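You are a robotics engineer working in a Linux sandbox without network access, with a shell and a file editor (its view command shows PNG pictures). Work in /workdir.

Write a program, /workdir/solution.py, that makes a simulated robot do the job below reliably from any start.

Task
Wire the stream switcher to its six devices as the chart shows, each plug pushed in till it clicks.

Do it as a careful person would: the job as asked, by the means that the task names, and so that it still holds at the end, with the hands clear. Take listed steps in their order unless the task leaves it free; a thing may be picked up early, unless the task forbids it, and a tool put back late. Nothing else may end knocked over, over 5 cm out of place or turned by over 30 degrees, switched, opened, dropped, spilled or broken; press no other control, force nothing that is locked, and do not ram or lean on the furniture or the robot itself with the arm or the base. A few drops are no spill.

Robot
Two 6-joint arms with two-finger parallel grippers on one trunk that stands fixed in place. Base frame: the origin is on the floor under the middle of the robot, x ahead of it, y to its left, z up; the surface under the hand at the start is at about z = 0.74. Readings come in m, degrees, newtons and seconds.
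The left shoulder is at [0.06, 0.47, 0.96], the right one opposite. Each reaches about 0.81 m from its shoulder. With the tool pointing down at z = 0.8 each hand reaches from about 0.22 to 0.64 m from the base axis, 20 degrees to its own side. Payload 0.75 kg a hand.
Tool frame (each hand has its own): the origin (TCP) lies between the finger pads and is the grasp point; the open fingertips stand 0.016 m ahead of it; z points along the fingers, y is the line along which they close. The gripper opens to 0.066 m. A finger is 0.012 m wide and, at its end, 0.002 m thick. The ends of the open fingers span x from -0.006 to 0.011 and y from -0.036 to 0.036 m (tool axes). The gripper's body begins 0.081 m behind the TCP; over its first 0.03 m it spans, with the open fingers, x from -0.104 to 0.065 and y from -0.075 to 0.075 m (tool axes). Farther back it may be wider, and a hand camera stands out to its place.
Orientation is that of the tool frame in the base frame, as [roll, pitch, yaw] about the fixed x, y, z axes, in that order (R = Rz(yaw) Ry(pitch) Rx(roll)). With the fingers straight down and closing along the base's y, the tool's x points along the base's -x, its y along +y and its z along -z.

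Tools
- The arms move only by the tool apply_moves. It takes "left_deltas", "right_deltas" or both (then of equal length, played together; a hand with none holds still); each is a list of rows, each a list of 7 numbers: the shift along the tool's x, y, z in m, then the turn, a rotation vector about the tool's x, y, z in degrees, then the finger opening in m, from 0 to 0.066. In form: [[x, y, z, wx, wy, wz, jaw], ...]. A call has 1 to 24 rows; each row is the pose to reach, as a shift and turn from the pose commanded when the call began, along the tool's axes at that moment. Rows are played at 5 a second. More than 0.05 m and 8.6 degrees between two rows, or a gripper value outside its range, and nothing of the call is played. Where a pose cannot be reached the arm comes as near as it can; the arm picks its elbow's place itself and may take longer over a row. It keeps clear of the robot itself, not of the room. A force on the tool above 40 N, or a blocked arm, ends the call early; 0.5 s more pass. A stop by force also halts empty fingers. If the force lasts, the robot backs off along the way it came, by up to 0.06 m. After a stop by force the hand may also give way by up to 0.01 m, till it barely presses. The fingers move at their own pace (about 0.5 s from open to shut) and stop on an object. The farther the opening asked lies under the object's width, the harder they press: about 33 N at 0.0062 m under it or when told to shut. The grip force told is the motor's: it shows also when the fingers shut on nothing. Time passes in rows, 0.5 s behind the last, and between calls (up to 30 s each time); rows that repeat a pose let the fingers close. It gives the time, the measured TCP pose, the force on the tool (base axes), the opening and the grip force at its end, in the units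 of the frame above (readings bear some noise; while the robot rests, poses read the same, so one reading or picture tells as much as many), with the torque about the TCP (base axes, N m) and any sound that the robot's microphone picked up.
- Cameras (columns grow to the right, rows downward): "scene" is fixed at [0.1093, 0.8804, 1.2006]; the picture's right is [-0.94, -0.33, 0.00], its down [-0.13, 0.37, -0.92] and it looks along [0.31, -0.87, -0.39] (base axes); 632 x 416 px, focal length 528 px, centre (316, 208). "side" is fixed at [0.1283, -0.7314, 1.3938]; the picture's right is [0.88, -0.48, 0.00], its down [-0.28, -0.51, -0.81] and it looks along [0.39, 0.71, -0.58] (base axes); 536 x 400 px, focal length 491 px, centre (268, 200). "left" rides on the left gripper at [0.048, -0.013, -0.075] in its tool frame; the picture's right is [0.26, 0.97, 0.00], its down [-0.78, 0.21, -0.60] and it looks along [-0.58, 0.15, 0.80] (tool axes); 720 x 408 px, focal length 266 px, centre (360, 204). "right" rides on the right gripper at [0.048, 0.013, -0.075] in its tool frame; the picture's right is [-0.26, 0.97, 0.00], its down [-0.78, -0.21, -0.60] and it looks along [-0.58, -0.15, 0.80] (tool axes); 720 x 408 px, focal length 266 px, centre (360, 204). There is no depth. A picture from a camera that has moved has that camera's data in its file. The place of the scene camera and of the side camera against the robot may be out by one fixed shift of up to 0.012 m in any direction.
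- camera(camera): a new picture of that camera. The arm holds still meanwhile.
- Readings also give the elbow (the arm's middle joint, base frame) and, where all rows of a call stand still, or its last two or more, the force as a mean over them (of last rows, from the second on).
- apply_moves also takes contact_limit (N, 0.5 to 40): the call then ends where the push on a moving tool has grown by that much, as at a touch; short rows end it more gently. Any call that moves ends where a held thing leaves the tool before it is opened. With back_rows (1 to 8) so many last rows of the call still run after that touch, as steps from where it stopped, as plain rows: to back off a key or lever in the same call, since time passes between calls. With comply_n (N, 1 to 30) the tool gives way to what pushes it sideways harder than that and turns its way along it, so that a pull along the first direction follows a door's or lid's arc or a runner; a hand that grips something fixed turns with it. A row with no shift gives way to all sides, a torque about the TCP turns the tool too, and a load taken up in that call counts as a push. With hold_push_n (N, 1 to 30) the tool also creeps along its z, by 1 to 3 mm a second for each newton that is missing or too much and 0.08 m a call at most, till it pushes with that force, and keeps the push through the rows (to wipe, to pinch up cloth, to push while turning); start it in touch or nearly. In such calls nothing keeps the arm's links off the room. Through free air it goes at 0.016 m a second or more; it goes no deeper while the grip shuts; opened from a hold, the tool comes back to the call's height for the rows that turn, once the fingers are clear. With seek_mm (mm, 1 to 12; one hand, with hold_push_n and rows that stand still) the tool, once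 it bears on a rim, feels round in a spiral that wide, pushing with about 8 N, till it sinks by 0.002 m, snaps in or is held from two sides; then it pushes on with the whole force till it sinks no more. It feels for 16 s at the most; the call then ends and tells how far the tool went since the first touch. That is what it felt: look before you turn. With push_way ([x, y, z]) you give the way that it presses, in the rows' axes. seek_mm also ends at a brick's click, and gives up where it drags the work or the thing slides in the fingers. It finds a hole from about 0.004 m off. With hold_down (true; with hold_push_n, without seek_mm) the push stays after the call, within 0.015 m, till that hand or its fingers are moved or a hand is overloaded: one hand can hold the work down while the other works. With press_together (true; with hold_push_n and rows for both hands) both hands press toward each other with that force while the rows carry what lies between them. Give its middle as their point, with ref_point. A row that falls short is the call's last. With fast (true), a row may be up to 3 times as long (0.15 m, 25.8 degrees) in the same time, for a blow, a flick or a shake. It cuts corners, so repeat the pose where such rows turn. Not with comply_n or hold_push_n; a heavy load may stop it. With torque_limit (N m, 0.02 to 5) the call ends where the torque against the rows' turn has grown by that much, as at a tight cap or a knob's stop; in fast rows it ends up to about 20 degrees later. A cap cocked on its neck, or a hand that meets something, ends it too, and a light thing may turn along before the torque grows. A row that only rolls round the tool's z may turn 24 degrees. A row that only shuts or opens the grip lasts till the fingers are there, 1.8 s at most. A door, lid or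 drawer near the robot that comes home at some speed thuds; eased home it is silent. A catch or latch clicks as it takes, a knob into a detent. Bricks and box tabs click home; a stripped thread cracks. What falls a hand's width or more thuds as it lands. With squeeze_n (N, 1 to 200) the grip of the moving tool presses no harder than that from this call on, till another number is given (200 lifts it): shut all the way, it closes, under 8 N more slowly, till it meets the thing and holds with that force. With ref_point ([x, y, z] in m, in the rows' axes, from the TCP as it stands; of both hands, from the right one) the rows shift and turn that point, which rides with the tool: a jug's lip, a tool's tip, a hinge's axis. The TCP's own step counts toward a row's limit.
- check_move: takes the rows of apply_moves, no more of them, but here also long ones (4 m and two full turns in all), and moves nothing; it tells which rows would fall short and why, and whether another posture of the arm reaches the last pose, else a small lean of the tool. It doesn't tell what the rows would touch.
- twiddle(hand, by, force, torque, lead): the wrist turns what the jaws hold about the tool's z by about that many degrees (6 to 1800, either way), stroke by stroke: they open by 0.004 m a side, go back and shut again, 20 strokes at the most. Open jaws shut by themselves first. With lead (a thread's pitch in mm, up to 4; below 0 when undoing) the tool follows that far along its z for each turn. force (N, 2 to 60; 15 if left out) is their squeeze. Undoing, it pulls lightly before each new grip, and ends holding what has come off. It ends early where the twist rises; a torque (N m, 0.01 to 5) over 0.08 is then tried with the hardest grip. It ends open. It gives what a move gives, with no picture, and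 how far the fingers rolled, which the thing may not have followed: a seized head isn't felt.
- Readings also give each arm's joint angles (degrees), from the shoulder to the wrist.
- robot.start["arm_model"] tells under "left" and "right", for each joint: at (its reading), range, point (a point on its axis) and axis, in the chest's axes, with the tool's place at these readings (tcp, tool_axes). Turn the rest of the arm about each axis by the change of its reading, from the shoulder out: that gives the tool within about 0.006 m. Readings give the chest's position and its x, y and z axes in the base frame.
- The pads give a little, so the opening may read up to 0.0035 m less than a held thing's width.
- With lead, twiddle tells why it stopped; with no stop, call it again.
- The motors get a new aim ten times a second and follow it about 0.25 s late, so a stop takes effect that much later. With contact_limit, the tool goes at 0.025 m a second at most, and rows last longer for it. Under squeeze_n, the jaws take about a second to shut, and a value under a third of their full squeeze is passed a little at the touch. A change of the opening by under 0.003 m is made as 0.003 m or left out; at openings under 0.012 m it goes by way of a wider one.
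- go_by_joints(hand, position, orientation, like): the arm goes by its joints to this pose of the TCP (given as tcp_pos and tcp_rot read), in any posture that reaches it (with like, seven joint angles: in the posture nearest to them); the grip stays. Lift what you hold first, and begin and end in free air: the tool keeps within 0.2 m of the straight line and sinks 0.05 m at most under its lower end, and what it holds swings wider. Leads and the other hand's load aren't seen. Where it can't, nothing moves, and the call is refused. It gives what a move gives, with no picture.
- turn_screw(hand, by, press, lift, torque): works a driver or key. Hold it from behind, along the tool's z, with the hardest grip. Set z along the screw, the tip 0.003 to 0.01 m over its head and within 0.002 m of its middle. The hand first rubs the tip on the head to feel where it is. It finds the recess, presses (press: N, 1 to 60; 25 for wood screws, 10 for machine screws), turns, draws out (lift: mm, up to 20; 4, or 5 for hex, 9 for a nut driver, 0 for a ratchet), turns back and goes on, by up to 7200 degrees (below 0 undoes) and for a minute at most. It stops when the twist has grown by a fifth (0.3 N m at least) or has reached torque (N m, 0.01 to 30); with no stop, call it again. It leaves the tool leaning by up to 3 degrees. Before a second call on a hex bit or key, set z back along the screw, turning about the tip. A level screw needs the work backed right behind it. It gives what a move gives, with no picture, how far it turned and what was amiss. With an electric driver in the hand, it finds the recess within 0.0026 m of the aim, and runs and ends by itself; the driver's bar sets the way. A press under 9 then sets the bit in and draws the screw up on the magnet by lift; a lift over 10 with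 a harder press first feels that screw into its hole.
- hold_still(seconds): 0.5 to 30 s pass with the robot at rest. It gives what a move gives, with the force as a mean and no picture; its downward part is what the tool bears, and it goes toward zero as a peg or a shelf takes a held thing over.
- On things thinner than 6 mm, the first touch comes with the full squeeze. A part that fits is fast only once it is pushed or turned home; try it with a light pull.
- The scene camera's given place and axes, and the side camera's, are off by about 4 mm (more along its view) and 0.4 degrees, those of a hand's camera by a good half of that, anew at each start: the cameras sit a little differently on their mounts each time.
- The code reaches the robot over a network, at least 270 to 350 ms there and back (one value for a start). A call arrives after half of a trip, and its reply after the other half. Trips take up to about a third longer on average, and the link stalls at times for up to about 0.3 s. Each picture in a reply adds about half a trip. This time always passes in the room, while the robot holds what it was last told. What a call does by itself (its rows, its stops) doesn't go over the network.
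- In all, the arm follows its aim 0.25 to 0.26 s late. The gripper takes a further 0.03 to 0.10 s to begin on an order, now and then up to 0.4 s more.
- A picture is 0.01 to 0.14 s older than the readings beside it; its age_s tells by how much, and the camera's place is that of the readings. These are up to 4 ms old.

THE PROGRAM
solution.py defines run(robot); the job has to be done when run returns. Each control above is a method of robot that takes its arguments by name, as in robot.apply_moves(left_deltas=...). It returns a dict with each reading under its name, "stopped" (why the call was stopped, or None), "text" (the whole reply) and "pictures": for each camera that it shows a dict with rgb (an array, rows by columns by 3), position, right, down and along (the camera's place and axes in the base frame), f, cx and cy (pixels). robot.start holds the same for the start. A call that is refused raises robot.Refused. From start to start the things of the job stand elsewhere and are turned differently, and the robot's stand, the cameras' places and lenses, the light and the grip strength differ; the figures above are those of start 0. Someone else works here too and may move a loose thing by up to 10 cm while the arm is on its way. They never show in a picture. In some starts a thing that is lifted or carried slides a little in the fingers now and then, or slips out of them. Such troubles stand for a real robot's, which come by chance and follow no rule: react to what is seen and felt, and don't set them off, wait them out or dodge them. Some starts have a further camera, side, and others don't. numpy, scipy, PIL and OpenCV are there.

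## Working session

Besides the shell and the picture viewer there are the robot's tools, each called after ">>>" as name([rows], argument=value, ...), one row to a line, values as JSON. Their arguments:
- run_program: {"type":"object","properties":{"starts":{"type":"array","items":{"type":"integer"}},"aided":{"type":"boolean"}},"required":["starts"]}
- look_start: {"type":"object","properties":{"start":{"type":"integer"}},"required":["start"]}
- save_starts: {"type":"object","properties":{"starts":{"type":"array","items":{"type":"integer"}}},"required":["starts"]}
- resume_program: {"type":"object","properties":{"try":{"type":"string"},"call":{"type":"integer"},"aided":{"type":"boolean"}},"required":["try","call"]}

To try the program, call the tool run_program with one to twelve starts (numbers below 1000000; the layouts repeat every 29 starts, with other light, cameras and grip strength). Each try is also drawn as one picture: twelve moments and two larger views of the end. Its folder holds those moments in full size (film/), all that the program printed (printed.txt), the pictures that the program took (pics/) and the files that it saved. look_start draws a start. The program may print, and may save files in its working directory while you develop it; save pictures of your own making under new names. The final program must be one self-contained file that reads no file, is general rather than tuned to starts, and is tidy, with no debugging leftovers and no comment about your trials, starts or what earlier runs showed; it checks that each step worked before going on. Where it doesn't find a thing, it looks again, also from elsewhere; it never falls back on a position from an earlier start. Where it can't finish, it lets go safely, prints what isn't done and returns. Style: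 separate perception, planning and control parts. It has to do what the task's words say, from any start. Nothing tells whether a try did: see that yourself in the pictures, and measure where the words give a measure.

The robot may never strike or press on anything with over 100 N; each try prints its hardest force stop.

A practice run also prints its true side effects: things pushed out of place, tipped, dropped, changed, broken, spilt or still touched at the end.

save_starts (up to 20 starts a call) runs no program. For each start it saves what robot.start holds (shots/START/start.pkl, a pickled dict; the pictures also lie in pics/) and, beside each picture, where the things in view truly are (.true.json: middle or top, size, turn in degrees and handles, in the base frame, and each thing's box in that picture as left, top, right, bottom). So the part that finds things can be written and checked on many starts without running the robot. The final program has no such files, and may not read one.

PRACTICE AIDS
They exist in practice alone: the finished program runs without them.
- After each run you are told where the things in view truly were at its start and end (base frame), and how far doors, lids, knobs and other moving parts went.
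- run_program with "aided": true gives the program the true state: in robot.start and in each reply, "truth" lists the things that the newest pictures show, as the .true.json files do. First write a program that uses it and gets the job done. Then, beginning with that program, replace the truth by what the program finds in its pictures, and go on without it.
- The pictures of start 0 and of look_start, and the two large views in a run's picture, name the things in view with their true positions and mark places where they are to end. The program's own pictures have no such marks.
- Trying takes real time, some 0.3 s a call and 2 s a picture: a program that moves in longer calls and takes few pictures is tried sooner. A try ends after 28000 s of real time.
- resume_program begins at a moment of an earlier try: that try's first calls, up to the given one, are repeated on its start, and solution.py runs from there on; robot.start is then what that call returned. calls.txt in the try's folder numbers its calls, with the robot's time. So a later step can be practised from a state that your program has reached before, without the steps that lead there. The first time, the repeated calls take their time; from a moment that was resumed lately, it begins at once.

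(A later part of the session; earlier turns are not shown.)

```bash
cd /workdir; cat src/p5*.py
```

```text
# ---------------------------------------------------------------- perception: plugs
# A plug's state is its shift and turn about the middle of its body, and the blur (pixels) by
# which it looks thicker than it is. Its pose is in the base frame or, while held, in the tool's.

MIDDLE = frame((-17 * MM, 0, 0))
UNITS = np.array([MM, MM, MM, DEG, DEG, DEG, 1])
GUESSED = UNITS * [8, 8, 2.5, 4, 5, 15, 0.3]
LYING_FLAT = UNITS * [5, 5, 0.6, 1, 1.2, 8, 0.3]
NEW_VIEW = UNITS * [2, 2, 0.8, 1, 1, 3, 0.3]
GRASPED_FLAT = UNITS * [3, 0.6, 0.4, 1.2, 0.8, 1.5, 0.3]
GRASPED = UNITS * [3, 0.6, 1.5, 1.2, 4, 1.5, 0.3]
IN_SOCKET = UNITS * [4, 1, 0.5, 1, 1, 2, 0.3]
ASKEW_IN_SOCKET = UNITS * [4, 4, 0.5, 8, 3, 6, 0.3]
STEADY = UNITS * [0.12, 0.15, 0.12, 0.4, 0.4, 0.4, 0.3]
PUSHED_BACK = UNITS * [3, 0.1, 0.05, 0.1, 0.1, 0.1, 0.3]
TIPPED = UNITS * [0.4, 0.15, 0.4, 0.4, 8, 0.4, 0.3]
SLID = UNITS * [4, 0.3, 3, 1, 5, 1, 0.2]

# share: how much of its outline a picture bears out; seen: how much is in view; engaged: its tip is in a socket.
Plug = namedtuple("Plug", "colour pose doubt blur share seen engaged", defaults=(np.zeros((7, 7)), 0, 0, 0, False))


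def middle_of(plug):
    return (plug.pose @ MIDDLE)[:3, 3]


def tip_of(plug):
    return plug.pose @ frame((tip_length(plug.colour), 0, 0))


def shifted(plug, pose):
    """A plug carried over into another frame."""
    return plug._replace(pose=pose @ plug.pose)


def lying(colour, x, y, heading):
    return Plug(colour, level((x, y, TABLE + CHART[colour].body[2] * MM / 2), heading))


def flattened(plug):
    return lying(plug.colour, *plug.pose[:2, 3], heading_of(plug.pose))


def is_sunk(plug):
    """Whether a pose would put a plug into the table."""
    return place(plug.pose, plug_pieces(plug.colour)[0])[:, 2].min() < TABLE - 2.5 * MM


def squared(plug):
    """A plug in the tool's frame, set square between the pads."""
    (x, _, z), axis = middle_of(plug), plug.pose[:3, 0]
    pose = frame((x, 0, z)) @ inverse(leaning(np.arctan2(axis[2], -axis[0]))) @ inverse(MIDDLE)
    return Plug(plug.colour, pose, engaged=plug.engaged)


def plug_edges(sight, tone, hidden, plug, pose, reach):
    body, boot, tip = plug_pieces(plug.colour)
    neck, beyond = sight.outline(boot, pose, 2.5), hidden | sight.cover([body], pose, 2)
    sides = neck[0][:, 0] > boot[:, 0].min() + MM
    edges = [sight.edges(tone, sight.outline(body, pose, 2.5), hidden | sight.cover([boot], pose, 2), reach),
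             sight.edges(tone, [part[sides] for part in neck], beyond, reach)]
    if tip_length(plug.colour) > 0.02 and not plug.engaged:
        point = sight.outline(tip, pose, 1)
        end = point[0][:, 0] > tip_length(plug.colour) - 2 * MM
        edges.append(sight.edges(sight.grey, [part[end] for part in point], beyond, min(reach, 5), 0))
    return join(edges)


def fit_plug(sight, camera, plug, drift, reaches=(8, 5, 3, 2), pitch=0.0):
    """Refine a plug that may have drifted by so much; it is given in the same frame as the camera."""
    tone, hidden = sight.tone(plug.colour), sight.hidden | sight.other_leads(plug.colour)
    seen_from = inverse(camera) @ plug.pose @ MIDDLE
    per_pixel = length(seen_from[:3, 3]) / sight.focal / (np.array(CHART[plug.colour].body) * MM / 2)

    def poses_of(state):
        return [seen_from @ twist(state) @ np.diag([*(1 + state[6] * per_pixel), 1]) @ inverse(MIDDLE)]

    prior = Estimate(np.r_[np.zeros(6), plug.blur], plug.doubt + np.diag(drift ** 2))
    (state, doubt), [(good, expected)] = fit_edges(
        sight, prior, poses_of, lambda poses, reach: [plug_edges(sight, tone, hidden, plug, poses[0], reach)],
        reaches, prior.value + [0, 0, 0, 0, pitch, 0, 0])
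    pose = seen_from @ twist(state) @ inverse(MIDDLE)
    pixels = sight.outline(plug_pieces(plug.colour)[0], pose)[1]
    seen = sight.shows(pixels, hidden).sum() / max(len(pixels), 1)
    return Plug(plug.colour, camera @ pose, doubt, state[6], good / max(expected, 1), seen, plug.engaged)


def preferred(likely, others, margin):
    """The best of the likely fits, unless another one is better by a margin."""
    best = max(likely, key=merit)
    return max([best] + [other for other in others if merit(other) > merit(best) + margin], key=merit)


def fit_resting(sight, camera, plug):
    """A plug seen again from nearer; on the table it most likely lies flat."""
    plug = plug._replace(blur=0)
    fits = [fit_plug(sight, camera, plug, NEW_VIEW), fit_plug(sight, camera, plug, GUESSED, (16, 10, 6, 3, 2))]
    if plug.engaged:
        return preferred(fits[:1], fits[1:], 0.1)
    flat = [fit_plug(sight, camera, flattened(plug), LYING_FLAT, reaches) for reaches in ((7, 4, 3, 2), (14, 9, 5, 3, 2))]
    return preferred(flat, [fit for fit in fits if not is_sunk(fit)], 0.08)


def fit_grasped(sight, mount, tool, plug):
    """A plug just taken, in the tool's frame; it may have lain flat or with one end up."""
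    reaches, seen = (10, 6, 4, 3, 2), squared(shifted(plug, inverse(tool)))
    fits = [fit_plug(sight, mount, seen, GRASPED, reaches, pitch * DEG) for pitch in (0, 6, -6)]
    if middle_of(plug)[2] - middle_of(flattened(plug))[2] > 2 * MM or abs(plug.pose[2, 0]) > 4 * DEG:
        return preferred(fits[:1], fits[1:], 0.05)
    seen = squared(shifted(flattened(plug), inverse(tool)))
    flat = [fit_plug(sight, mount, seen, GRASPED_FLAT, reaches[first:]) for first in (0, 2)]
    return preferred(flat, [fit for fit in fits if not is_sunk(shifted(fit, tool))], 0.12)


def is_slip(mount, first, second):
    """Whether a held plug can have moved so, and visibly; along the camera's view, little can be seen."""
    ends = [(0, 0, 0), (-BODY * MM, 0, 0)]
    before, after = (place(plug.pose, ends) - mount[:3, 3] for plug in (first, second))
    across = (length(np.cross(after, before)) / length(before)).max()
    return 0.6 * MM < across < 5.5 * MM and length(untwist(inverse(first.pose) @ second.pose)[3:]) < 10 * DEG


def fit_held(sight, mount, grasped):
    """The held plug as it was grasped, unless the picture shows that it has slid; also tells whether it has."""
    grasped = grasped._replace(doubt=np.zeros((7, 7)))
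    steady = fit_plug(sight, mount, grasped, STEADY * (0.1 if grasped.engaged else 1) ** (UNITS < 1), (4, 3, 2))
    if steady.share > 0.85:
        return steady, False
    tipped = [(TIPPED, (7, 4, 3, 2), pitch) for pitch in (0, 6, -6)]
    if grasped.engaged:
        trials = [([(PUSHED_BACK, (7, 4, 3, 2), 0)], 0.17), (tipped, 0.35)]
    else:
        trials = [(tipped, 0.17), ([(SLID, (7, 4, 3, 2), 0), (SLID, (20, 13, 8, 4, 3, 2), 0)], 0.17)]
    best = steady
    for trial, margin in trials:
        fits = [fit_plug(sight, mount, grasped, drift, reaches, pitch * DEG) for drift, reaches, pitch in trial]
        best = preferred([best], [fit for fit in fits if fit.share > 0.75 and is_slip(mount, grasped, fit)], margin)
    return best, best is not steady


def lies_over(sight, mount, plug):
    """Whether another lead lies on a held plug between the fingers or before them; glare looks like a white one."""
    _, width, height = CHART[plug.colour].body
    top = np.vstack([section((width - 2, 0), x) for x in (-1, -18)]) + [0, 0, height * MM / 2]
    top, rear = (sight.cover([face], inverse(mount) @ plug.pose, 0) > sight.hidden
                 for face in (top, section((width - 4, height - 4), -BODY)))
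    coloured = cv2.erode(sight.other_leads(plug.colour), disc(7))
    pale = (sight.likeness("white") > 0.5) & (plug.colour != "white")
    return coloured[top].sum() > 20 or min(pale[top].sum(), pale[rear].sum()) > 40


def seat_of(survey, sight, box, colour):
    """The plug in a socket as a picture shows it, or None; and whether the socket is seen to be open."""
    camera, socket = survey.camera(sight), survey.socket(box, colour)
    guesses = [Plug(colour, socket @ frame((-gap, 0, 0)), engaged=True)
               for gap in np.arange(0, tip_length(colour), 4 * MM)]
    plug = preferred([fit_plug(sight, camera, guess, IN_SOCKET, (5, 3, 2)) for guess in guesses],
                     [fit_plug(sight, camera, guess, ASKEW_IN_SOCKET, (14, 8, 5, 3, 2)) for guess in guesses], 0.12)
    pose = inverse(camera) @ socket
    hole = sight.edges(sight.grey, sight.outline(section(CHART[colour].socket, -0.3), pose, 1.5), sight.hidden, 2, -1)
    found = plug.share > 0.7 and plug.seen > 0.5
    return plug if found else None, not found and sight.agreement(hole, pose) > max(0.75 * hole.expected, 5)


class Plan:
    """The table in one picture, as seen from straight above; rows run along x, columns along y."""

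    CELL = 1.5 * MM
    CORNER = np.array([0.14, -0.72])
    SHAPE = (320, 960)

    def __init__(self, sight, camera, hidden, fronts, hanging=False):
        """With hanging, the plan rises toward the boxes as the cords of plugged-in leads do."""
        cells = self.CORNER + np.moveaxis(np.indices(self.SHAPE), 0, -1) * self.CELL
        before = fronts(cells[0, :, 1]) - cells[..., 0]
        heights = np.interp(before, (0.05, 0.13), (SOCKET_HEIGHT if hanging else TABLE + 8 * MM, TABLE + 8 * MM))
        points = place(inverse(camera), np.dstack([cells, heights]))
        self.sight, self.pixels = sight, sight.project(points)
        self.seen = sight.shows(self.pixels, hidden) & (points[..., 2] > 0.03) & (length(points) < 0.42) & (before > 0)

    @classmethod
    def cells(cls, points):
        """Columns and rows of points on the table."""
        return ((points[..., :2] - cls.CORNER) / cls.CELL)[..., ::-1] + 0.5

    def likeness(self, colour):
        likeness = sample(self.sight.likeness(colour), self.pixels) * self.seen
        if colour not in HUES:
            grey = sample(self.sight.grey, self.pixels)
            bare = np.float32(likeness > 0.7)
            filled = np.where(bare, grey, cv2.blur(grey * bare, (31, 31)) / (cv2.blur(bare, (31, 31)) + 1e-6))
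            ground = cv2.medianBlur(np.uint8(np.clip(filled, 0, 255)), 41)
            likeness *= np.clip((grey / (ground + 5.0) - 1.08) / 0.17, 0, 1)
        return likeness

    def plug_guesses(self, colour, likeness):
        """Scores and plugs for the thick patches of a colour that have a cord at one end only."""
        size = CHART[colour].body
        thick = cv2.morphologyEx(likeness, cv2.MORPH_OPEN, disc(5))
        along, across = np.meshgrid(np.arange(-size[0] - 24, 14, 1.5), np.arange(-19.5, 20, 1.5))
        body = (along > -size[0]) & (along < 0) & (abs(across) < size[1] / 2)
        cord = (along < -size[0] - 3) & (abs(across) < 3)
        clear = ((abs(across) > size[1] / 2 + 4) & (abs(across) < size[1] / 2 + 9) & (along < 0)
                 | (along > 5) & (abs(across) < size[1] / 2))
        headings = np.arange(-18, 18) * 10 * DEG
        ways = np.c_[np.cos(headings), np.sin(headings)][:, None]
        sides = ways[..., ::-1] * [-1, 1]
        parts = [(image, MM * (ways * along[part, None] + sides * across[part, None]), weight)
                 for image, part, weight in ((thick, body, 1), (likeness, cord, 0.5), (likeness, clear, -1))]
        patches, guesses = cv2.blur(thick, (7, 7)), []
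        while patches.max() > 0.35 and len(guesses) < 6:
            row, column = np.unravel_index(patches.argmax(), self.SHAPE)
            cv2.circle(patches, (int(column), int(row)), 9, 0, -1)
            trials = []
            for ahead, aside in product(range(3, size[0], 3), (-3, 0, 3)):
                fronts = self.CORNER + self.CELL * np.array([row, column]) + MM * (ahead * ways + aside * sides)
                score = sum(weight * sample(image, self.cells(fronts + offsets)).mean(1)
                            for image, offsets, weight in parts)
                trials.append((score.max(), *fronts[score.argmax(), 0], headings[score.argmax()]))
            guesses.append(max(trials))
        return [(score, lying(colour, *spot)) for score, *spot in guesses if score > 0.4]


class Table:
    """What lies on the table: the loose plugs of each lead and the cords."""

    def __init__(self, survey):
        self.survey = survey
        self.loose = {colour: [] for colour in CHART}
        self.fresh = []
        self.cords = {colour: np.zeros(Plan.SHAPE, np.float32) for colour in CHART}

    def plugs(self):
        return sum(self.loose.values(), [])

    def open_sockets(self, colour):
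        """The boxes that still want a plug of this lead, from left to right."""
        boxes = [box for box in ("switcher", CHART[colour].device)
                 if box in self.survey.known and (box, colour) not in self.survey.filled]
        return sorted(boxes, key=lambda box: -self.survey.socket(box, colour)[1, 3])

    def wanted(self, colour):
        """How many plugs of a lead are in no socket."""
        return 2 - sum(lead == colour for _, lead in self.survey.filled)

    def is_fresh(self, plug):
        return any(plug is other for other in self.fresh)

    def forget(self, plug):
        self.loose[plug.colour] = [other for other in self.loose[plug.colour] if other is not plug]

    def update(self, sight):
        """Take in a picture from above."""
        camera, hidden = self.survey.camera(sight), sight.hidden | self.survey.filled_mask(sight)

        def cover(plugs, parts=slice(None)):
            pieces = [place(plug.pose, piece) for plug in plugs for piece in plug_pieces(plug.colour)[parts]]
            return sight.cover(pieces, inverse(camera), 3)

        flat, hanging = (Plan(sight, camera, hidden, self.survey.fronts, hangs) for hangs in (False, True))
        tips = np.zeros_like(hidden)
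        for colour in (*HUES, "white"):
            wanted = self.wanted(colour)
            plan = flat if wanted else hanging
            likeness = plan.likeness(colour)
            found = find_plugs(sight, camera, plan, colour, likeness)[:wanted] if wanted else []
            self.merge(colour, found, plan, wanted)
            tips |= cover(found, slice(2, 3))
            explained = cover(found) | tips * (colour == "white")
            self.cords[colour][plan.seen] = (likeness * (1 - sample(explained, plan.pixels)))[plan.seen]

    def merge(self, colour, found, plan, wanted):
        """Put newly found plugs in the place of those that the picture should have shown."""
        kept = []
        for old in self.loose[colour]:
            twin = next((new for new in found if length(middle_of(new) - middle_of(old)) < 0.015), None)
            outline = plan.cells(place(old.pose, plug_pieces(colour)[0]))[None]
            if twin is None and sample(np.float32(plan.seen), outline).mean() < 0.9:
                kept.append(old)
            elif twin is not None and self.is_fresh(old) and merit(old) > merit(twin):
                found = [old if new is twin else new for new in found]
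        self.fresh += found
        self.loose[colour] = sorted(found + kept, key=lambda plug: -merit(plug) - 0.2 * self.is_fresh(plug))[:wanted]

    def obstacles(self, plug, own_cord=True):
        """Plan of the cords and of all plugs but one; those in sockets stand high and count as wider."""
        obstacles = np.max([cords for colour, cords in self.cords.items() if own_cord or colour != plug.colour], 0)
        pieces = [place(other.pose, piece) for other in self.plugs() if other is not plug
                  for piece in plug_pieces(other.colour)]
        for box, colour in self.survey.filled:
            outline = np.vstack([section((CHART[colour].body[1] + 12, 0), x) for x in (0, -BODY - 4)])
            pieces.append(place(self.survey.socket(box, colour), np.vstack([outline, section((12, 0), -BODY - 3 * BOOT)])))
        for piece in pieces:
            cv2.fillConvexPoly(obstacles, cv2.convexHull(np.int32(Plan.cells(piece))), 1.5)
        return obstacles


def merit(plug):
    return plug.share * (0.5 + 0.5 * plug.seen)


def find_plugs(sight, camera, plan, colour, likeness):
    """The plugs of one colour that lie on the table in a picture, the surest first."""
    fits = [(score, fit_plug(sight, camera, guess, GUESSED)) for score, guess in plan.plug_guesses(colour, likeness)]
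    plugs = []
    for score, plug in sorted(fits, key=lambda fit: -fit[0] - merit(fit[1])):
        if (plug.share > 0.6 and plug.seen > 0.55 and score + merit(plug) > 1.35
                and all(length(middle_of(plug) - middle_of(other)) > 0.012 for other in plugs)):
            plugs.append(plug)
    return plugs
```

```bash
cd /workdir; cat src/p6*.py
```

```text
# ---------------------------------------------------------------- planning: grips

Grip = namedtuple("Grip", "hand lean back")

PINCH = MM * np.array([3.5, 0, 11])
FINGER_END = MM * np.array([8.4, 0, 16.5])
HAND_BODY = np.array(list(product(np.linspace(-0.104, 0.065, 8), (-0.075, 0, 0.075), (-0.081,))))
FINGER_FRONTS = MM * np.array([(x, side * y, z) for x, y, z in ((-2.5, 15, 17), (-11, 23, -3), (-20, 30, -23))
                               for side in (1, -1)])
LEANS = np.arange(10, 47, 3) * DEG
BEST_LEAN = 31 * DEG
# Distances from a plug's front at which it can be held, with what each costs.
BACKS = {18 * MM: 0, 24 * MM: 0.7, 12 * MM: 1, 28 * MM: 2}
GRIPS = [Grip(*grip) for grip in product(HANDS, LEANS, BACKS)]
CORD_GRIPS = [Grip(hand, lean * DEG, 0) for hand, lean in product(HANDS, (25, 10, 0, 40))]
CARRY_HEIGHT = TABLE + 55 * MM


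def tool_at(x, y, z, lean=0.0, heading=0.0):
    return level((x, y, z), heading) @ leaning(lean)


def grip_pose(colour, grip):
    """The tool in the frame of a plug that it holds, with its fingers ending just over the plug's underside."""
    turn = leaning(grip.lean)
    height = -CHART[colour].body[2] * MM / 2 + 1.5 * MM - place(turn, FINGER_END)[2]
    return frame((-grip.back - place(turn, PINCH)[0], 0, height)) @ turn


def hover_pose(pose, distance):
    return pose @ frame((0, 0, -distance))


def reach_margin(survey, hand, pose):
    """How far the joints are from their limits and the wrist from turning over; below 0 if out of reach."""
    chain = survey.chains[hand]
    joints, miss = survey.joints_for(hand, pose, chain.posture(pose))
    if miss > 0.5 * MM or abs(joints[5]) > 155 * DEG:
        return -1.0
    return min(chain.slack(joints), joints[4] - 10 * DEG, joints[3] + 110 * DEG, 55 * DEG - joints[3])


def within_reach(survey, hand, start, goal, margin=0.0):
    """The last pose in reach on the way from one pose to another."""
    poses = reversed(between(start, goal, 0.008))
    return next((pose for pose in poses if reach_margin(survey, hand, pose) > margin), start)


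def is_clear(survey, pose):
    """Whether the hand stays over the table, the plugged-in leads and the boxes, and its fingers before the boxes."""
    body, fingers = place(pose, HAND_BODY), place(pose, FINGER_FRONTS)
    behind = body[:, 0] - survey.fronts(body[:, 1])
    heights = np.select([behind > 0.025, behind > -0.008, behind > -0.06], [0.13, 0.058, 0.035], 0.015)
    return (body[:, 2] > TABLE + heights).all() and (fingers[:, 0] < survey.fronts(fingers[:, 1]) - 2 * MM).all()


def pose_cost(survey, hand, pose):
    margin = reach_margin(survey, hand, pose) if is_clear(survey, pose) else -1
    return np.inf if margin < 0 else 3 * max(0, 1 - margin / (6 * DEG)) ** 2


def grip_cost(grip):
    return BACKS.get(grip.back, 0) + ((grip.lean - BEST_LEAN) / (14 * DEG)) ** 2


def pick_cost(survey, plug, grip):
    pose = flattened(plug).pose @ grip_pose(plug.colour, grip)
    cost = pose_cost(survey, grip.hand, pose)
    return cost if np.isinf(cost) else max(cost, pose_cost(survey, grip.hand, hover_pose(pose, 0.05)))


def taking_pose(survey, grip, plug):
    """The pose at which the fingers meet a plug: level or, if it rests askew, as far askew as the hand can follow."""
    if plug.engaged:
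        return level((*plug.pose[:2, 3], SOCKET_HEIGHT), heading_of(plug.pose))
    flat, hold = flattened(plug), grip_pose(plug.colour, grip)
    rise = middle_of(plug)[2] - middle_of(flat)[2]
    pose = raised(flat.pose, rise * (rise > 2 * MM))
    tilt = untwist(inverse(pose) @ plug.pose)[3:5]
    if length(tilt) > 6 * DEG and plug.share > 0.85:
        ends = FINGER_END + np.outer((1, -1), (0, body_width(plug.colour) / 2 + 5 * MM, 0))
        for share in (1, 0.8, 0.6, 0.4, 0.2):
            askew = pose @ MIDDLE @ frame(turn=np.r_[share * tilt, 0]) @ inverse(MIDDLE)
            askew = raised(askew, max(0, TABLE + MM - place(askew @ hold, ends)[:, 2].min()))
            if pose_cost(survey, grip.hand, askew @ hold) < 2:
                return askew
    return pose


def finite(costs):
    return {key: cost for key, cost in costs.items() if np.isfinite(cost)}


def plugging_costs(survey, box, colour):
    """The grips with which a plug can be pushed home in a box that may yet slide back, with their costs."""
    costs = {}
    for grip in GRIPS:
        home, before, behind = (survey.socket(box, colour) @ frame((x, 0, 0)) @ grip_pose(colour, grip)
                                for x in (0, -0.05, 0.015))
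        cost = pose_cost(survey, grip.hand, home)
        if np.isfinite(cost):
            costs[grip] = (cost + grip_cost(grip) + pose_cost(survey, grip.hand, before)
                           + 2 * np.clip(1 - reach_margin(survey, grip.hand, behind) / (3 * DEG), 0, 3))
    return finite(costs)


def taken(obstacles, plug, along, across):
    """What the plan of obstacles holds on a grid in a plug's frame."""
    grid = np.dstack([*np.meshgrid(along, across), np.zeros((len(across), len(along)))])
    return sample(obstacles, Plan.cells(place(flattened(plug).pose, grid)))


def finger_room(obstacles, others, plug, back, width):
    """The cost of what lies in the fingers' way or would be shut in between them, and the best gap to leave."""
    along = np.arange(-12, 7) * MM - back
    shut_in = taken(others, plug, along[4:-2], np.arange(MM - width / 2, width / 2, MM)).sum() / 9
    options = []
    for gap, cost in ((7 * MM, 0), (4 * MM, 0.3), (2 * MM, 1)):
        strip = width / 2 + np.arange(1.5 * MM, gap + 3.5 * MM, MM)
        options.append((cost + shut_in + taken(obstacles, plug, along, np.r_[strip, -strip]).sum() / 12, gap))
    return min(options)


def crowding(obstacles, plug):
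    """The cost of laying a plug down where other things lie."""
    along = np.arange(-(BODY + BOOT) * MM, tip_length(plug.colour), 2 * MM)
    return 30 * taken(obstacles, plug, along, np.arange(-24, 25, 2) * MM).mean()


def pull_distance(obstacles, plug, back):
    """How far a plug has to be drawn back to come out from under the cords that cross it."""
    along = np.arange(-back, tip_length(plug.colour), MM)
    crossed = taken(obstacles, plug, along, np.arange(-3, 4) * MM).mean(0) > 0.4
    return along[-1] - along[crossed][0] + 5 * MM if crossed.sum() > 2 else 0.0


def cord_places(cords, plug):
    """Places where a plug's cord is seen, from its boot on, each with its distance from the plug's front."""
    distance, turns = (BODY + BOOT - 1) * MM, np.arange(-40, 41, 8) * DEG
    here = Plug(plug.colour, flattened(plug).pose @ frame((-distance, 0, 0)))
    places, unseen = [(distance, here)], 0
    while distance < 0.14 and unseen < 3:
        options = [Plug(plug.colour, here.pose @ level((0, 0, 0), turn) @ frame((-0.01, 0, 0))) for turn in turns]
        scores = [taken(cords, option, np.arange(-3, 7) * MM, np.arange(-2, 3) * MM).mean() for option in options]
        best = np.argmax(scores - 0.2 * abs(turns))
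        here, distance = options[best], distance + 0.01
        if scores[best] > 0.4:
            places.append((distance, here))
        else:
            unseen += 1
    return places


def view_pose(survey, hand, x, y, height, lean=0.0, heading=0.0):
    """A pose for looking or, if it is out of reach, the nearest one on the way to it."""
    easy = tool_at(0.36, SIDE[hand] * max(0.27, SIDE[hand] * y), TABLE + height)
    return within_reach(survey, hand, easy, tool_at(x, y, TABLE + height, lean, heading), 2 * DEG)


def view_over(survey, hand, x, y, height=0.17, lean=0.0):
    """A pose from which the hand's camera looks down on a place."""
    x = np.clip(x - 0.05, 0.26, survey.part("switcher")[0] - 0.12 + 0.14 * lean)
    return view_pose(survey, hand, x, y, height, lean)


# ---------------------------------------------------------------- planning: where the leads go

# A plug is taken with a grip, with a gap beside it, drawn back by a pull and brought to a box or a spot.
# With a grip for cords, plug and spot stand for the pinched place on a cord and for where it is dragged.
Step = namedtuple("Step", "plug grip gap pull box spot")


def cord_path(survey, colour):
    """Points (x, y) along which a lead will lie once both its plugs are in."""
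    sockets = [survey.socket(box, colour) for box in ("switcher", CHART[colour].device)]
    first, second = (place(socket, np.outer(np.linspace(0, -BODY - BOOT, 6), (MM, 0, 0)))[:, :2] for socket in sockets)
    chord, share = second[-1] - first[-1], np.linspace(0, 1, 50)[:, None]
    depth = np.sqrt(3 / 16 * max((CORD * MM) ** 2 - chord @ chord, 0))
    return np.vstack([first, first[-1] + share * chord - 4 * share * (1 - share) * [depth, 0], second])


def is_within(path, plug):
    return path[:, 1].min() < middle_of(plug)[1] < path[:, 1].max()


def is_endangered(path, plug, margin=0.0):
    """Whether a lead that comes to lie along a path would cover a plug or sweep over it."""
    points = place(plug.pose, np.outer(np.linspace(-BODY * MM, tip_length(plug.colour), 6), (1, 0, 0)))[:, :2]
    if length(points[:, None] - path).min() < body_width(plug.colour) / 2 + 0.014 + margin:
        return True
    bow = path[6:-6][np.argsort(path[6:-6, 1])]
    return is_within(path, plug) and points[0, 0] < np.interp(points[0, 1], bow[:, 1], bow[:, 0])


def lead_order(table, colours):
    """The order of some leads in which the fewest loose plugs get under cords, least of all taut ones."""
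    harm = {}
    for first, later in permutations(colours, 2):
        path = cord_path(table.survey, first)
        tautness = np.ptp(path[:, 1]) / (CORD * MM)
        harm[first, later] = sum(is_endangered(path, plug) + is_within(path, plug) * (0.2 + 4 * tautness ** 4)
                                 for plug in table.loose[later]) + 10 * (table.wanted(later) < table.wanted(first))
    return min(permutations(colours), key=lambda order: sum(harm[pair] for pair in combinations(order, 2)))


def moves_of(table, colour):
    """A lead's loose plugs with their boxes, in the best order: short ways first, and none past the other plug."""
    plugs = sorted(table.loose[colour], key=lambda plug: -middle_of(plug)[1])

    def cost(move):
        start, end = middle_of(move[0])[1], table.survey.socket(move[1], colour)[1, 3]
        return abs(end - start) + any((middle_of(plug)[1] - start) * (end - middle_of(plug)[1]) > 0 for plug in plugs)

    boxes = table.open_sockets(colour)
    return sorted((zip if len(plugs) == len(boxes) else product)(plugs, boxes), key=cost)


class Handling:
    """Works out how one loose plug can be taken, and where it can be laid down."""

    def __init__(self, table, plug, history=()):
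        """The history lists the grips used on this lead so far, each with what came of it."""
        self.table, self.survey, self.plug = table, table.survey, plug
        self.recent = [outcome for _, outcome in history[-2:]]
        self.others, obstacles = table.obstacles(plug, own_cord=False), table.obstacles(plug)
        self.rooms = {back: finger_room(obstacles, self.others, plug, back, body_width(plug.colour)) for back in BACKS}
        failed = [grip for grip, outcome in history if outcome in ("missed", "failed")]
        self.picks = finite({grip: pick_cost(self.survey, plug, grip) + self.rooms[grip.back][0]
                             + sum(0.9 for old in failed if old.back == grip.back and abs(old.lean - grip.lean) < 4 * DEG)
                             for grip in GRIPS})

    def step(self, grip, box=None, spot=None):
        pull = pull_distance(self.others, self.plug, grip.back)
        return Step(self.plug, grip, self.rooms[grip.back][1], pull, box, spot)

    def drag(self, dearest):
        """The step that draws the plug into the open by its cord, unless it costs more than so much."""
        pinches = []
        for distance, here in cord_places(self.table.cords[self.plug.colour], self.plug):
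            room, gap = finger_room(self.others, self.others, here, 0, CORD_WIDTH * MM)
            cost = room + 15 * (distance - 0.04) + max(0, abs(heading_of(here.pose)) - 1)
            pinches += [(cost + pick_cost(self.survey, here, grip) + grip_cost(grip) / 8, distance, here, grip, gap)
                        for grip in CORD_GRIPS if cost < dearest]
        for cost, distance, here, grip, gap in sorted(pinches, key=lambda pinch: pinch[0])[:12]:
            spot = self.drag_end(here, distance, grip) if cost < dearest else None
            if spot:
                return Step(here, grip, gap, 0, None, spot)
        return None

    def drag_end(self, here, distance, grip):
        """Where a pinched cord is best drawn to, so that its plug trails into a free place."""
        colour, heading, ends = here.colour, heading_of(here.pose), []
        fixed = [place(self.survey.socket(*socket), (-(BODY + BOOT) * MM, 0, 0))
                 for socket in self.survey.filled if socket[1] == colour]
        for way, pull in product(np.arange(-75, 76, 15) * DEG, (0.045, 0.07, 0.095)):
            x, y, _ = end = place(level(here.pose[:3, 3], way), (-pull, 0, 0))
            spot = lying(colour, x, y, heading + np.clip(way / 2 - heading, -70 * DEG, 70 * DEG))
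            if x > self.survey.fronts(y) - 0.22 and all(length(end - point) + distance < 0.39 for point in fixed):
                trailing = Plug(colour, spot.pose @ frame((distance, 0, 0)))
                ends.append((crowding(self.others, trailing) + abs(way) + abs(way - heading) / 2 + 10 * pull, spot))
        ends.sort(key=lambda end: end[0])
        return next((spot for _, spot in ends if pick_cost(self.survey, spot, grip) < 3), None)

    def to_socket(self, box):
        """The next step toward a socket: into the open, to a spot where a better grip takes over, or straight there."""
        pushes = plugging_costs(self.survey, box, self.plug.colour)
        easiest = min(self.picks.values(), default=np.inf)
        if not self.picks or self.recent != ["dragged"] * 2:
            drag = self.drag(easiest - 4 + 8 * (self.recent == ["missed"] * 2))
            if drag or not self.picks:
                return drag
        direct = {grip: self.picks[grip] + pushes[grip] for grip in self.picks if grip in pushes}
        grip = min(direct, key=direct.get, default=None)
        if pushes and (grip is None or direct[grip] > easiest + min(pushes.values()) + 4 and "laid" not in self.recent):
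            return self.relay(box, sorted(pushes, key=pushes.get)[:2]) or grip and self.step(grip, box)
        return grip and self.step(grip, box)

    def relay(self, box, takers):
        """The step to a spot from which one of some grips can take the plug on, even if its cord turns it."""
        side, ends = SIDE[takers[0].hand], [middle_of(self.plug)[1], self.survey.socket(box, self.plug.colour)[1, 3]]
        low, high = min(*ends, 0.03 * side) - 0.05, max(*ends, 0.03 * side) + 0.05
        spots = [(cost + abs(heading), spot) for heading in (0, 20 * DEG * side)
                 for cost, spot in free_spots(self.table, self.plug, low, high, (0.05, 0.07, 0.09, 0.11, 0.13), heading)
                 if length(middle_of(spot) - middle_of(self.plug)) > 0.02]
        least = min(cost for cost, _ in spots)
        return (self.to_spot([spot for spot in spots if spot[0] < least + 4], takers, 30 * DEG)
                or self.to_spot(spots, takers, 10 * DEG))

    def aside(self, paths):
        """The step to a spot near by that is safe from the first of some paths, and if possible from all."""
        y = middle_of(self.plug)[1]
        others = np.array([middle_of(other)[1] for other in self.table.plugs() if other is not self.plug])
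        spots = [(cost + sum(is_endangered(path, spot) for path in paths)
                  + 1.5 * ((others - y) * (spot.pose[1, 3] - others) > 0).sum(), spot)
                 for cost, spot in free_spots(self.table, self.plug, y - 0.084, y + 0.085, (0.015, 0.03, 0.045, 0.06))
                 if not is_endangered(paths[0], spot, 5 * MM)]
        return self.to_spot([spot for spot in spots if spot[0] < 4],
                            [Grip(hand, lean * DEG, 18 * MM) for hand, lean in product(HANDS, (31, 40))])

    def to_spot(self, spots, takers, turn=0.0):
        """The step to the cheapest of some spots at which one of some grips can take the plug, turned by so much."""
        firsts = sorted(self.picks, key=lambda grip: self.picks[grip] + grip_cost(grip) / 2)
        firsts = [grip for k, grip in enumerate(firsts) if all(grip[:2] != other[:2] for other in firsts[:k])]
        for _, spot in sorted(spots, key=lambda entry: entry[0]):
            if any(self.can_take(spot, grip, turn) for grip in takers):
                for grip in firsts:
                    if pick_cost(self.survey, spot, grip) < 2:
                        return self.step(grip, spot=spot)
        return None

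    def can_take(self, spot, grip, turn):
        side, (x, y) = SIDE[grip.hand], spot.pose[:2, 3]
        return all(pick_cost(self.survey, lying(spot.colour, x, y - 0.015 * side, heading_of(spot.pose) + by), grip) < 1.5
                   for by in {turn, -turn})


def free_spots(table, plug, low, high, distances, heading=0.0):
    """Spots between two sideways places, with the tip some distances before the boxes, each with its cost."""
    obstacles, spots = table.obstacles(plug, own_cord=False), []
    for y, distance in product(np.arange(low, high, 0.012), distances):
        front = table.survey.fronts(y + np.array([-0.03, 0, 0.03])).min()
        spot = lying(plug.colour, front - tip_length(plug.colour) - distance, y, heading)
        cost = crowding(obstacles, spot) + 5 * abs(y - middle_of(plug)[1]) + 8 * abs(distance - np.median(distances))
        spots.append((cost, spot))
    return spots
```

```bash
cd /workdir; cat src/p7*.py; cat dev/hooks.py
```

```text
# ---------------------------------------------------------------- control: one arm

OPEN = 0.066


class Setback(Exception):
    """A step did not work out; the job goes on from a new look."""


class Caught(Setback):
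    """The hand or what it holds cannot move on freely."""


class Stopped(Caught):
    """The robot ended a move early."""


class Arm:
    """Moves one hand to true poses, making up for its readings' errors and its joints' friction."""

    # A joint sags by so much per metre of lever, and sticks till its aim leads it by so much more.
    SAG = np.array([0, 2.15, 2.15, 3, 3.3, 0]) * DEG
    FRICTION = np.array([0.26, 0.69, 0.5, 0.28, 0.18, 0.42]) * DEG
    STIFFNESS = np.array([72, 140, 220, 70, 45, 10])

    def __init__(self, rig, hand):
        self.rig, self.hand, self.survey = rig, hand, rig.survey
        self.chain = rig.survey.chains[hand]
        self.aim, self.jaw = self.read_pose, self.opening
        self.held = self.grasped = None

    @property
    def joints(self):
        return self.chain.blend(np.radians(self.rig.reply[self.hand + "_joint angles"]), self.read_pose)

    @property
    def read_pose(self):
        return read_pose(self.rig.reply, self.hand)

    @property
    def opening(self):
        return self.rig.reply[self.hand + "_gripper_width"]

    @property
    def force(self):
        return np.array(self.rig.reply[self.hand + "_contact_force"])

    @property
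    def pose(self):
        return self.survey.tool(self.hand, self.joints, self.read_pose)

    def joints_for(self, goal, near=None):
        return self.survey.joints_for(self.hand, goal, self.joints if near is None else near)[0]

    def sag(self, joints):
        return self.SAG * self.chain.jacobian(joints)[1][2]

    def relax(self):
        """Note that a stop has made the motors hold the arm where it is."""
        self.aim = self.chain.forward(self.joints + self.sag(self.joints))

    def play(self, aims):
        """Send poses to the motors, 24 at a time."""
        for first in range(0, len(aims), 24):
            steps = [untwist(inverse(self.aim) @ aim) for aim in aims[first:first + 24]]
            rows = [[*step[:3], *np.degrees(step[3:]), self.jaw] for step in steps]
            reply = self.rig.call("apply_moves", **{self.hand + "_deltas": np.array(rows).tolist()})
            self.aim = aims[first:first + 24][-1]
            short = untwist(inverse(self.aim) @ self.read_pose)
            if reply["stopped"] or "out of reach" in reply["text"] and length(short[:3]) + 0.1 * length(short[3:]) > 0.03:
                self.relax()
                raise Stopped(reply["stopped"] or "out of reach")

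    def aim_for(self, target, lead):
        aim = np.clip(target + self.sag(target) + lead, self.chain.low + 0.2 * DEG, self.chain.high - 0.2 * DEG)
        return self.chain.forward(aim)

    def led(self, target, way, lead):
        """The aim that brings the joints to a target when they come to it by a given way."""
        lead = np.where(way > 0.04 * DEG, np.maximum(lead, self.FRICTION), lead)
        lead = np.where(way < -0.04 * DEG, np.minimum(lead, -self.FRICTION), lead)
        return self.aim_for(target, lead)

    def pressing(self, goal, way, force=np.zeros(3), point=np.zeros(3)):
        """The aim at which the tool, come to a goal along a way, presses with a force at a point of its own."""
        target = self.joints_for(goal)
        turns = target - self.joints_for(frame(-0.01 * way) @ goal, target)
        jacobian = self.chain.jacobian(target)[1]
        torques = jacobian.T @ np.r_[force, np.cross(goal[:3, :3] @ point, force)]
        return self.aim_for(target, self.FRICTION * np.tanh(turns / (0.15 * DEG)) + torques / self.STIFFNESS)

    def move(self, *goals, pace=0.03, jaw=None):
        """Go along straight lines through true poses."""
        self.jaw = self.jaw if jaw is None else jaw
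        aims = [self.aim]
        for start, goal in zip([self.pose, *goals], goals):
            joints = self.joints_for(goal, self.chain.posture(goal))
            way = joints - self.joints_for(toward(goal, start, 0.01), joints)
            aims += between(aims[-1], self.led(joints, way, np.zeros(6)), pace)
        self.play(aims[1:])

    def settle(self, goal, along, tolerances, rounds=5):
        """Nudge the hand till its pinch is at its place for a goal, within tolerances along a frame's axes."""
        for done in range(rounds + 1):
            miss = (place(self.pose, PINCH) - place(goal, PINCH)) @ along[:3, :3]
            if abs(miss / tolerances).max() < 1 + 0.2 * done or done == rounds:
                return abs(miss / tolerances).max()
            joints, target = self.joints, self.joints_for(goal)
            lead = self.chain.solve(self.aim, joints)[0] - joints - self.sag(target)
            lead = np.clip(lead, -2.5 * self.FRICTION, 2.5 * self.FRICTION)
            self.play(between(self.aim, self.led(target, target - joints, lead), 0.012))

    def grip(self, jaw):
        self.jaw = jaw
        self.play([self.aim])

    def anchor(self, goal):
        """Go to a true pose in free air by an absolute order, after which the aim is known for sure."""
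        target = self.joints_for(goal, self.chain.posture(goal))
        aim, like = self.chain.forward(target), np.zeros(7)
        like[self.chain.moving] = np.degrees(target)
        angles = Rotation.from_matrix(aim[:3, :3]).as_euler("xyz", degrees=True)
        try:
            reply = self.rig.call("go_by_joints", hand=self.hand, position=aim[:3, 3].tolist(),
                                  orientation=angles.tolist(), like=like.tolist())
        except self.rig.robot.Refused:
            self.move(goal)
            return
        self.aim = aim
        if reply["stopped"]:
            self.relax()

    def look(self, box=None, moves=((0, 0, 0),)):
        """Take a picture and learn from it about all boxes, or about one that may have made one of some moves."""
        picture = self.rig.call("camera", camera=self.hand)["pictures"][self.hand]
        sight, survey = Sight(self.hand, picture, self.joints, self.opening), self.survey
        survey.begin(sight)
        fingers = sight.hidden
        if self.held:
            self.held, slid = fit_held(sight, survey.mount(self.hand), self.grasped)
            self.grasped = self.held if slid else self.grasped
            pose = inverse(survey.mount(self.hand)) @ self.held.pose
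            sight.hidden = fingers | sight.cover(plug_pieces(self.held.colour), pose, 4)
        sight.hidden = sight.hidden | sight.other_leads(None) | survey.filled_mask(sight)
        if box:
            travel = np.abs(moves).max()
            share = survey.follow(sight, box, moves, (0.8 * MM + travel / 6, 0.5 * MM + travel / 6, 0.4 * DEG + 5 * travel))
            sight.fits = {box: share if share > 0.85 else survey.refind(sight, box, max(0.88, share + 0.1)) or share}
        else:
            sight.fits = survey.update(sight) if self.hand in survey.locked else {}
        sight.hidden = fingers
        return sight


class Rig:
    """The robot, its newest readings, what it has heard and what is known of the room."""

    def __init__(self, robot):
        self.robot, self.reply = robot, robot.start
        start = robot.start
        mounts = {hand: inverse(read_pose(start, hand)) @ Sight(hand, start["pictures"][hand], None, 0).read_pose
                  for hand in HANDS}
        self.survey = Survey({hand: Chain(start, hand) for hand in HANDS}, mounts)
        self.arms = {hand: Arm(self, hand) for hand in HANDS}
        self.heard = Counter()

    def call(self, control, **arguments):
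        reply = getattr(self.robot, control)(**arguments)
        if "left_tcp_pos" in reply:
            self.reply = reply
        sounds = str(reply.get("heard"))
        self.heard.update(click="snap" in sounds or "click" in sounds, pop="pop" in sounds)
        return reply


def read_pose(reply, hand):
    turn = Rotation.from_euler("xyz", reply[hand + "_tcp_rot"], degrees=True)
    return frame(reply[hand + "_tcp_pos"], turn.as_rotvec())

# ---- dev hooks
import pickle as _pk, traceback as _tb, time as _time
_LOG = []; _N = [0]
np.set_printoptions(precision=4, suppress=True, linewidth=200)
_DBG = open('dbg.txt', 'w')
def dbg(*a): print(*a, file=_DBG, flush=True)
def _f(T): return f"{(T[:3,3]*1e3).round(1)}{np.degrees(Rotation.from_matrix(T[:3,:3]).as_euler('xyz')).round(1)}"
def _p(p): return f"{p.colour[0]}({p.pose[0,3]*1e3:.0f},{p.pose[1,3]*1e3:.0f},{np.degrees(heading_of(p.pose)):.0f})"
def _o(o): return f"{(o[:3]*1e3).round(1)}{np.degrees(o[3:]).round(1)}"
def _wrap(owner, name, before=None, after=None):
    old = owner[name] if isinstance(owner, dict) else getattr(owner, name)
    def new(*a, **k):
        if before: before(*a, **k)
        r = old(*a, **k)
        if after: after(r, *a, **k)
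        return r
    owner.__setitem__(name, new) if isinstance(owner, dict) else setattr(owner, name, new)
def _sb(self, m): Exception.__init__(self, m); dbg('!!', f'#{_N[0]}', str(m)[:90])
Setback.__init__ = _sb
def _step(job, r): dbg(f"== #{_N[0]} {r.box or ('spot' if r.grip.back else 'drag')} {_p(r.plug)} z{middle_of(r.plug)[2]*1e3:.0f} s{r.plug.share:.2f} {r.grip.hand[0]} lean{np.degrees(r.grip.lean):.0f} back{r.grip.back*1e3:.0f} gap{r.gap*1e3:.0f} pull{r.pull*1e3:.0f} {_p(r.spot) if r.spot else ''}")
_wrap(Job, 'arm_for', _step)
_wrap(Job, 'work_on', lambda j, c, later: dbg('  map', ' '.join(_p(p) + ('*' if j.table.is_fresh(p) else '') for p in j.table.plugs()), '|', c, ''.join(x[0] for x in later)))
_wrap(Scout, 'search', None, lambda r, s, c, *a: dbg('!!', f'#{_N[0]}', 'search', c, r))
_wrap(Scout, 'look_round', None, lambda r, s: dbg('boxes', {b: (s.survey.part(b) * [1e3, 1e3, 57.3]).round().tolist() for b in s.survey.known}))
_wrap(Plugging, 'line_up', None, lambda r, s, w: dbg(f"   lined h{w[2]*1e3:.1f} {_o(s.offset)}"))
_wrap(Plugging, 'thrust', None, lambda r, s, o, f, *a: dbg(f"    push ff{f} {_o(s.offset)} u{(s.unseen*1e3).round(1)}"))
_wrap(Plugging, 'rock', None, lambda r, s, o, f: dbg(f"    push ff{f} {_o(s.offset)} u{(s.unseen*1e3).round(1)} rock"))
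_wrap(Plugging, 'rub', None, lambda r, s, o: dbg(f"    rub {_o(s.offset)} u{(s.unseen*1e3).round(1)}"))
_wrap(Plugging, 'enter', None, lambda r, s, o: dbg(f"   entered {r} {_o(s.offset)} u{(s.unseen*1e3).round(1)}"))
_wrap(Plugging, 'run', None, lambda r, s: s.clicked or dbg('!!', f'#{_N[0]}', 'left in', _o(s.offset)))
_wrap(Handling, 'to_socket', None, lambda r, s, b: r or dbg('!!', f'#{_N[0]}', 'no route', _p(s.plug), len(s.picks)))
_wrap(Handling, 'aside', None, lambda r, s, b: r or dbg('!!', f'#{_N[0]}', 'no aside', _p(s.plug)))
_wrap(globals(), 'lies_over', None, lambda r, *a: r and dbg('!!', f'#{_N[0]}', 'lies over'))
def _last(): return [e for e in _LOG if e['kind'] == 'look'][-1]
def _seat(r, S, s, b, c):
    if r[0]: _last()['plugs'].append((c, inverse(S.camera(s)) @ r[0].pose))
    dbg('?? ', f'#{_N[0]}', b[:3], c[0], f"{_o(untwist(inverse(S.socket(b, c)) @ r[0].pose))} s{r[0].share:.2f} seen{r[0].seen:.2f}" if r[0] else 'none', 'OPEN' if r[1] else '')
_wrap(globals(), 'seat_of', None, _seat)
def _sp(p, arm, old): _last()['plugs'].append((p.colour, inverse(_last()['cam']) @ p.pose)); dbg(f"    sight {_f(p.pose)} s{p.share:.2f} seen{p.seen:.2f} b{p.blur:.2f} from {_f(old.pose)}")
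_wrap(globals(), 'sight_plug', None, _sp)
def _gr(p, s, m, t, old): _last()['plugs'].append((p.colour, inverse(m) @ p.pose)); _last()['grasp'] = tuple(old); dbg(f"    grasped {_f(p.pose)} s{p.share:.2f} b{p.blur:.2f} sd{np.sqrt(p.doubt[4,4])/DEG:.1f} from {_f(inverse(t) @ old.pose)}")
_wrap(globals(), 'fit_grasped', None, _gr)
_call = Rig.call
def _lcall(self, control, **a):
    _N[0] += 1
    try: r = _call(self, control, **a)
    except self.robot.Refused as e: dbg('!! refused', control, str(e)[:200]); raise
    if control == 'camera':
        return r
    extra = [l for l in r['text'].split('\n') if not l.startswith(('left_', 'right_', 'chest', 'time', 'left joints allow', 'right joints allow', 'stops so far', 'stopped in'))]
    _LOG.append(dict(kind='call', n=_N[0], control=control, args=a, reply={k: v for k, v in r.items() if k not in ('pictures',)},
                     aim={h: x.aim for h, x in self.arms.items()}, pose={h: x.pose for h, x in self.arms.items()}))
    h = a.get('hand') or ('left' if 'left_deltas' in a else 'right')
    dbg(f"  #{_N[0]} t{r['time']:.0f} {h[0]}{control[0]} {(self.arms[h].pose[:3, 3]*1e3).round(1)} F{r[h+'_contact_force']} w{r[h+'_gripper_width']*1e3:.1f} {'STOP ' + r['stopped'][15:130] if r['stopped'] else ''} {str(extra)[:200] if extra else ''}")
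    return r
Rig.call = _lcall
_look = Arm.look
def _llook(self, *a):
    before = Estimate(*[x.copy() for x in self.rig.survey.estimate]); was = self.grasped
    s = _look(self, *a); S = self.rig.survey; s.n = _N[0]
    _LOG.append(dict(kind='look', n=_N[0], hand=s.hand, joints=s.joints, jaw=s.jaw, cam=S.camera(s), mount=S.mount(s.hand), tool=S.tool_in(s), fits=s.fits,
                     boxes={b: S.box(b) for b in S.known}, before=tuple(before), known=list(S.known), filled=set(S.filled), plugs=[], args=a))
    if self.held: _LOG[-1]['plugs'].append((self.held.colour, inverse(S.mount(s.hand)) @ self.held.pose)); _LOG[-1]['held'] = tuple(self.held); _LOG[-1]['was'] = tuple(was)
    dbg(f"  look {s.n}", {k[:3]: round(float(v), 2) for k, v in s.fits.items()}, (S.part(a[0]) * [1e3, 1e3, 57.3]).round(1) if a else '',
        f"held {_f(self.held.pose)} s{self.held.share:.2f} b{self.held.blur:.2f}{' slid' if self.grasped.pose is not was.pose else ''}{' eng' if was.engaged else ''}" if self.held else '')
    return s
Arm.look = _llook
def _upd(r, self, s):
    e = _last(); e['scan'] = True
    e['plugs'] += [(p.colour, inverse(e['cam']) @ p.pose) for p in self.plugs() if self.is_fresh(p)]
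_wrap(Table, 'update', None, _upd)
_run = run
def run(robot):
    t = _time.time()
    try: _run(robot)
    except Exception: dbg(_tb.format_exc()); print("EXC", _tb.format_exc()[-300:])
    finally: _pk.dump(_LOG, open('log.pkl', 'wb')); dbg('real', round(_time.time() - t), 'cpu', round(_time.process_time()), 'calls', _N[0])
```

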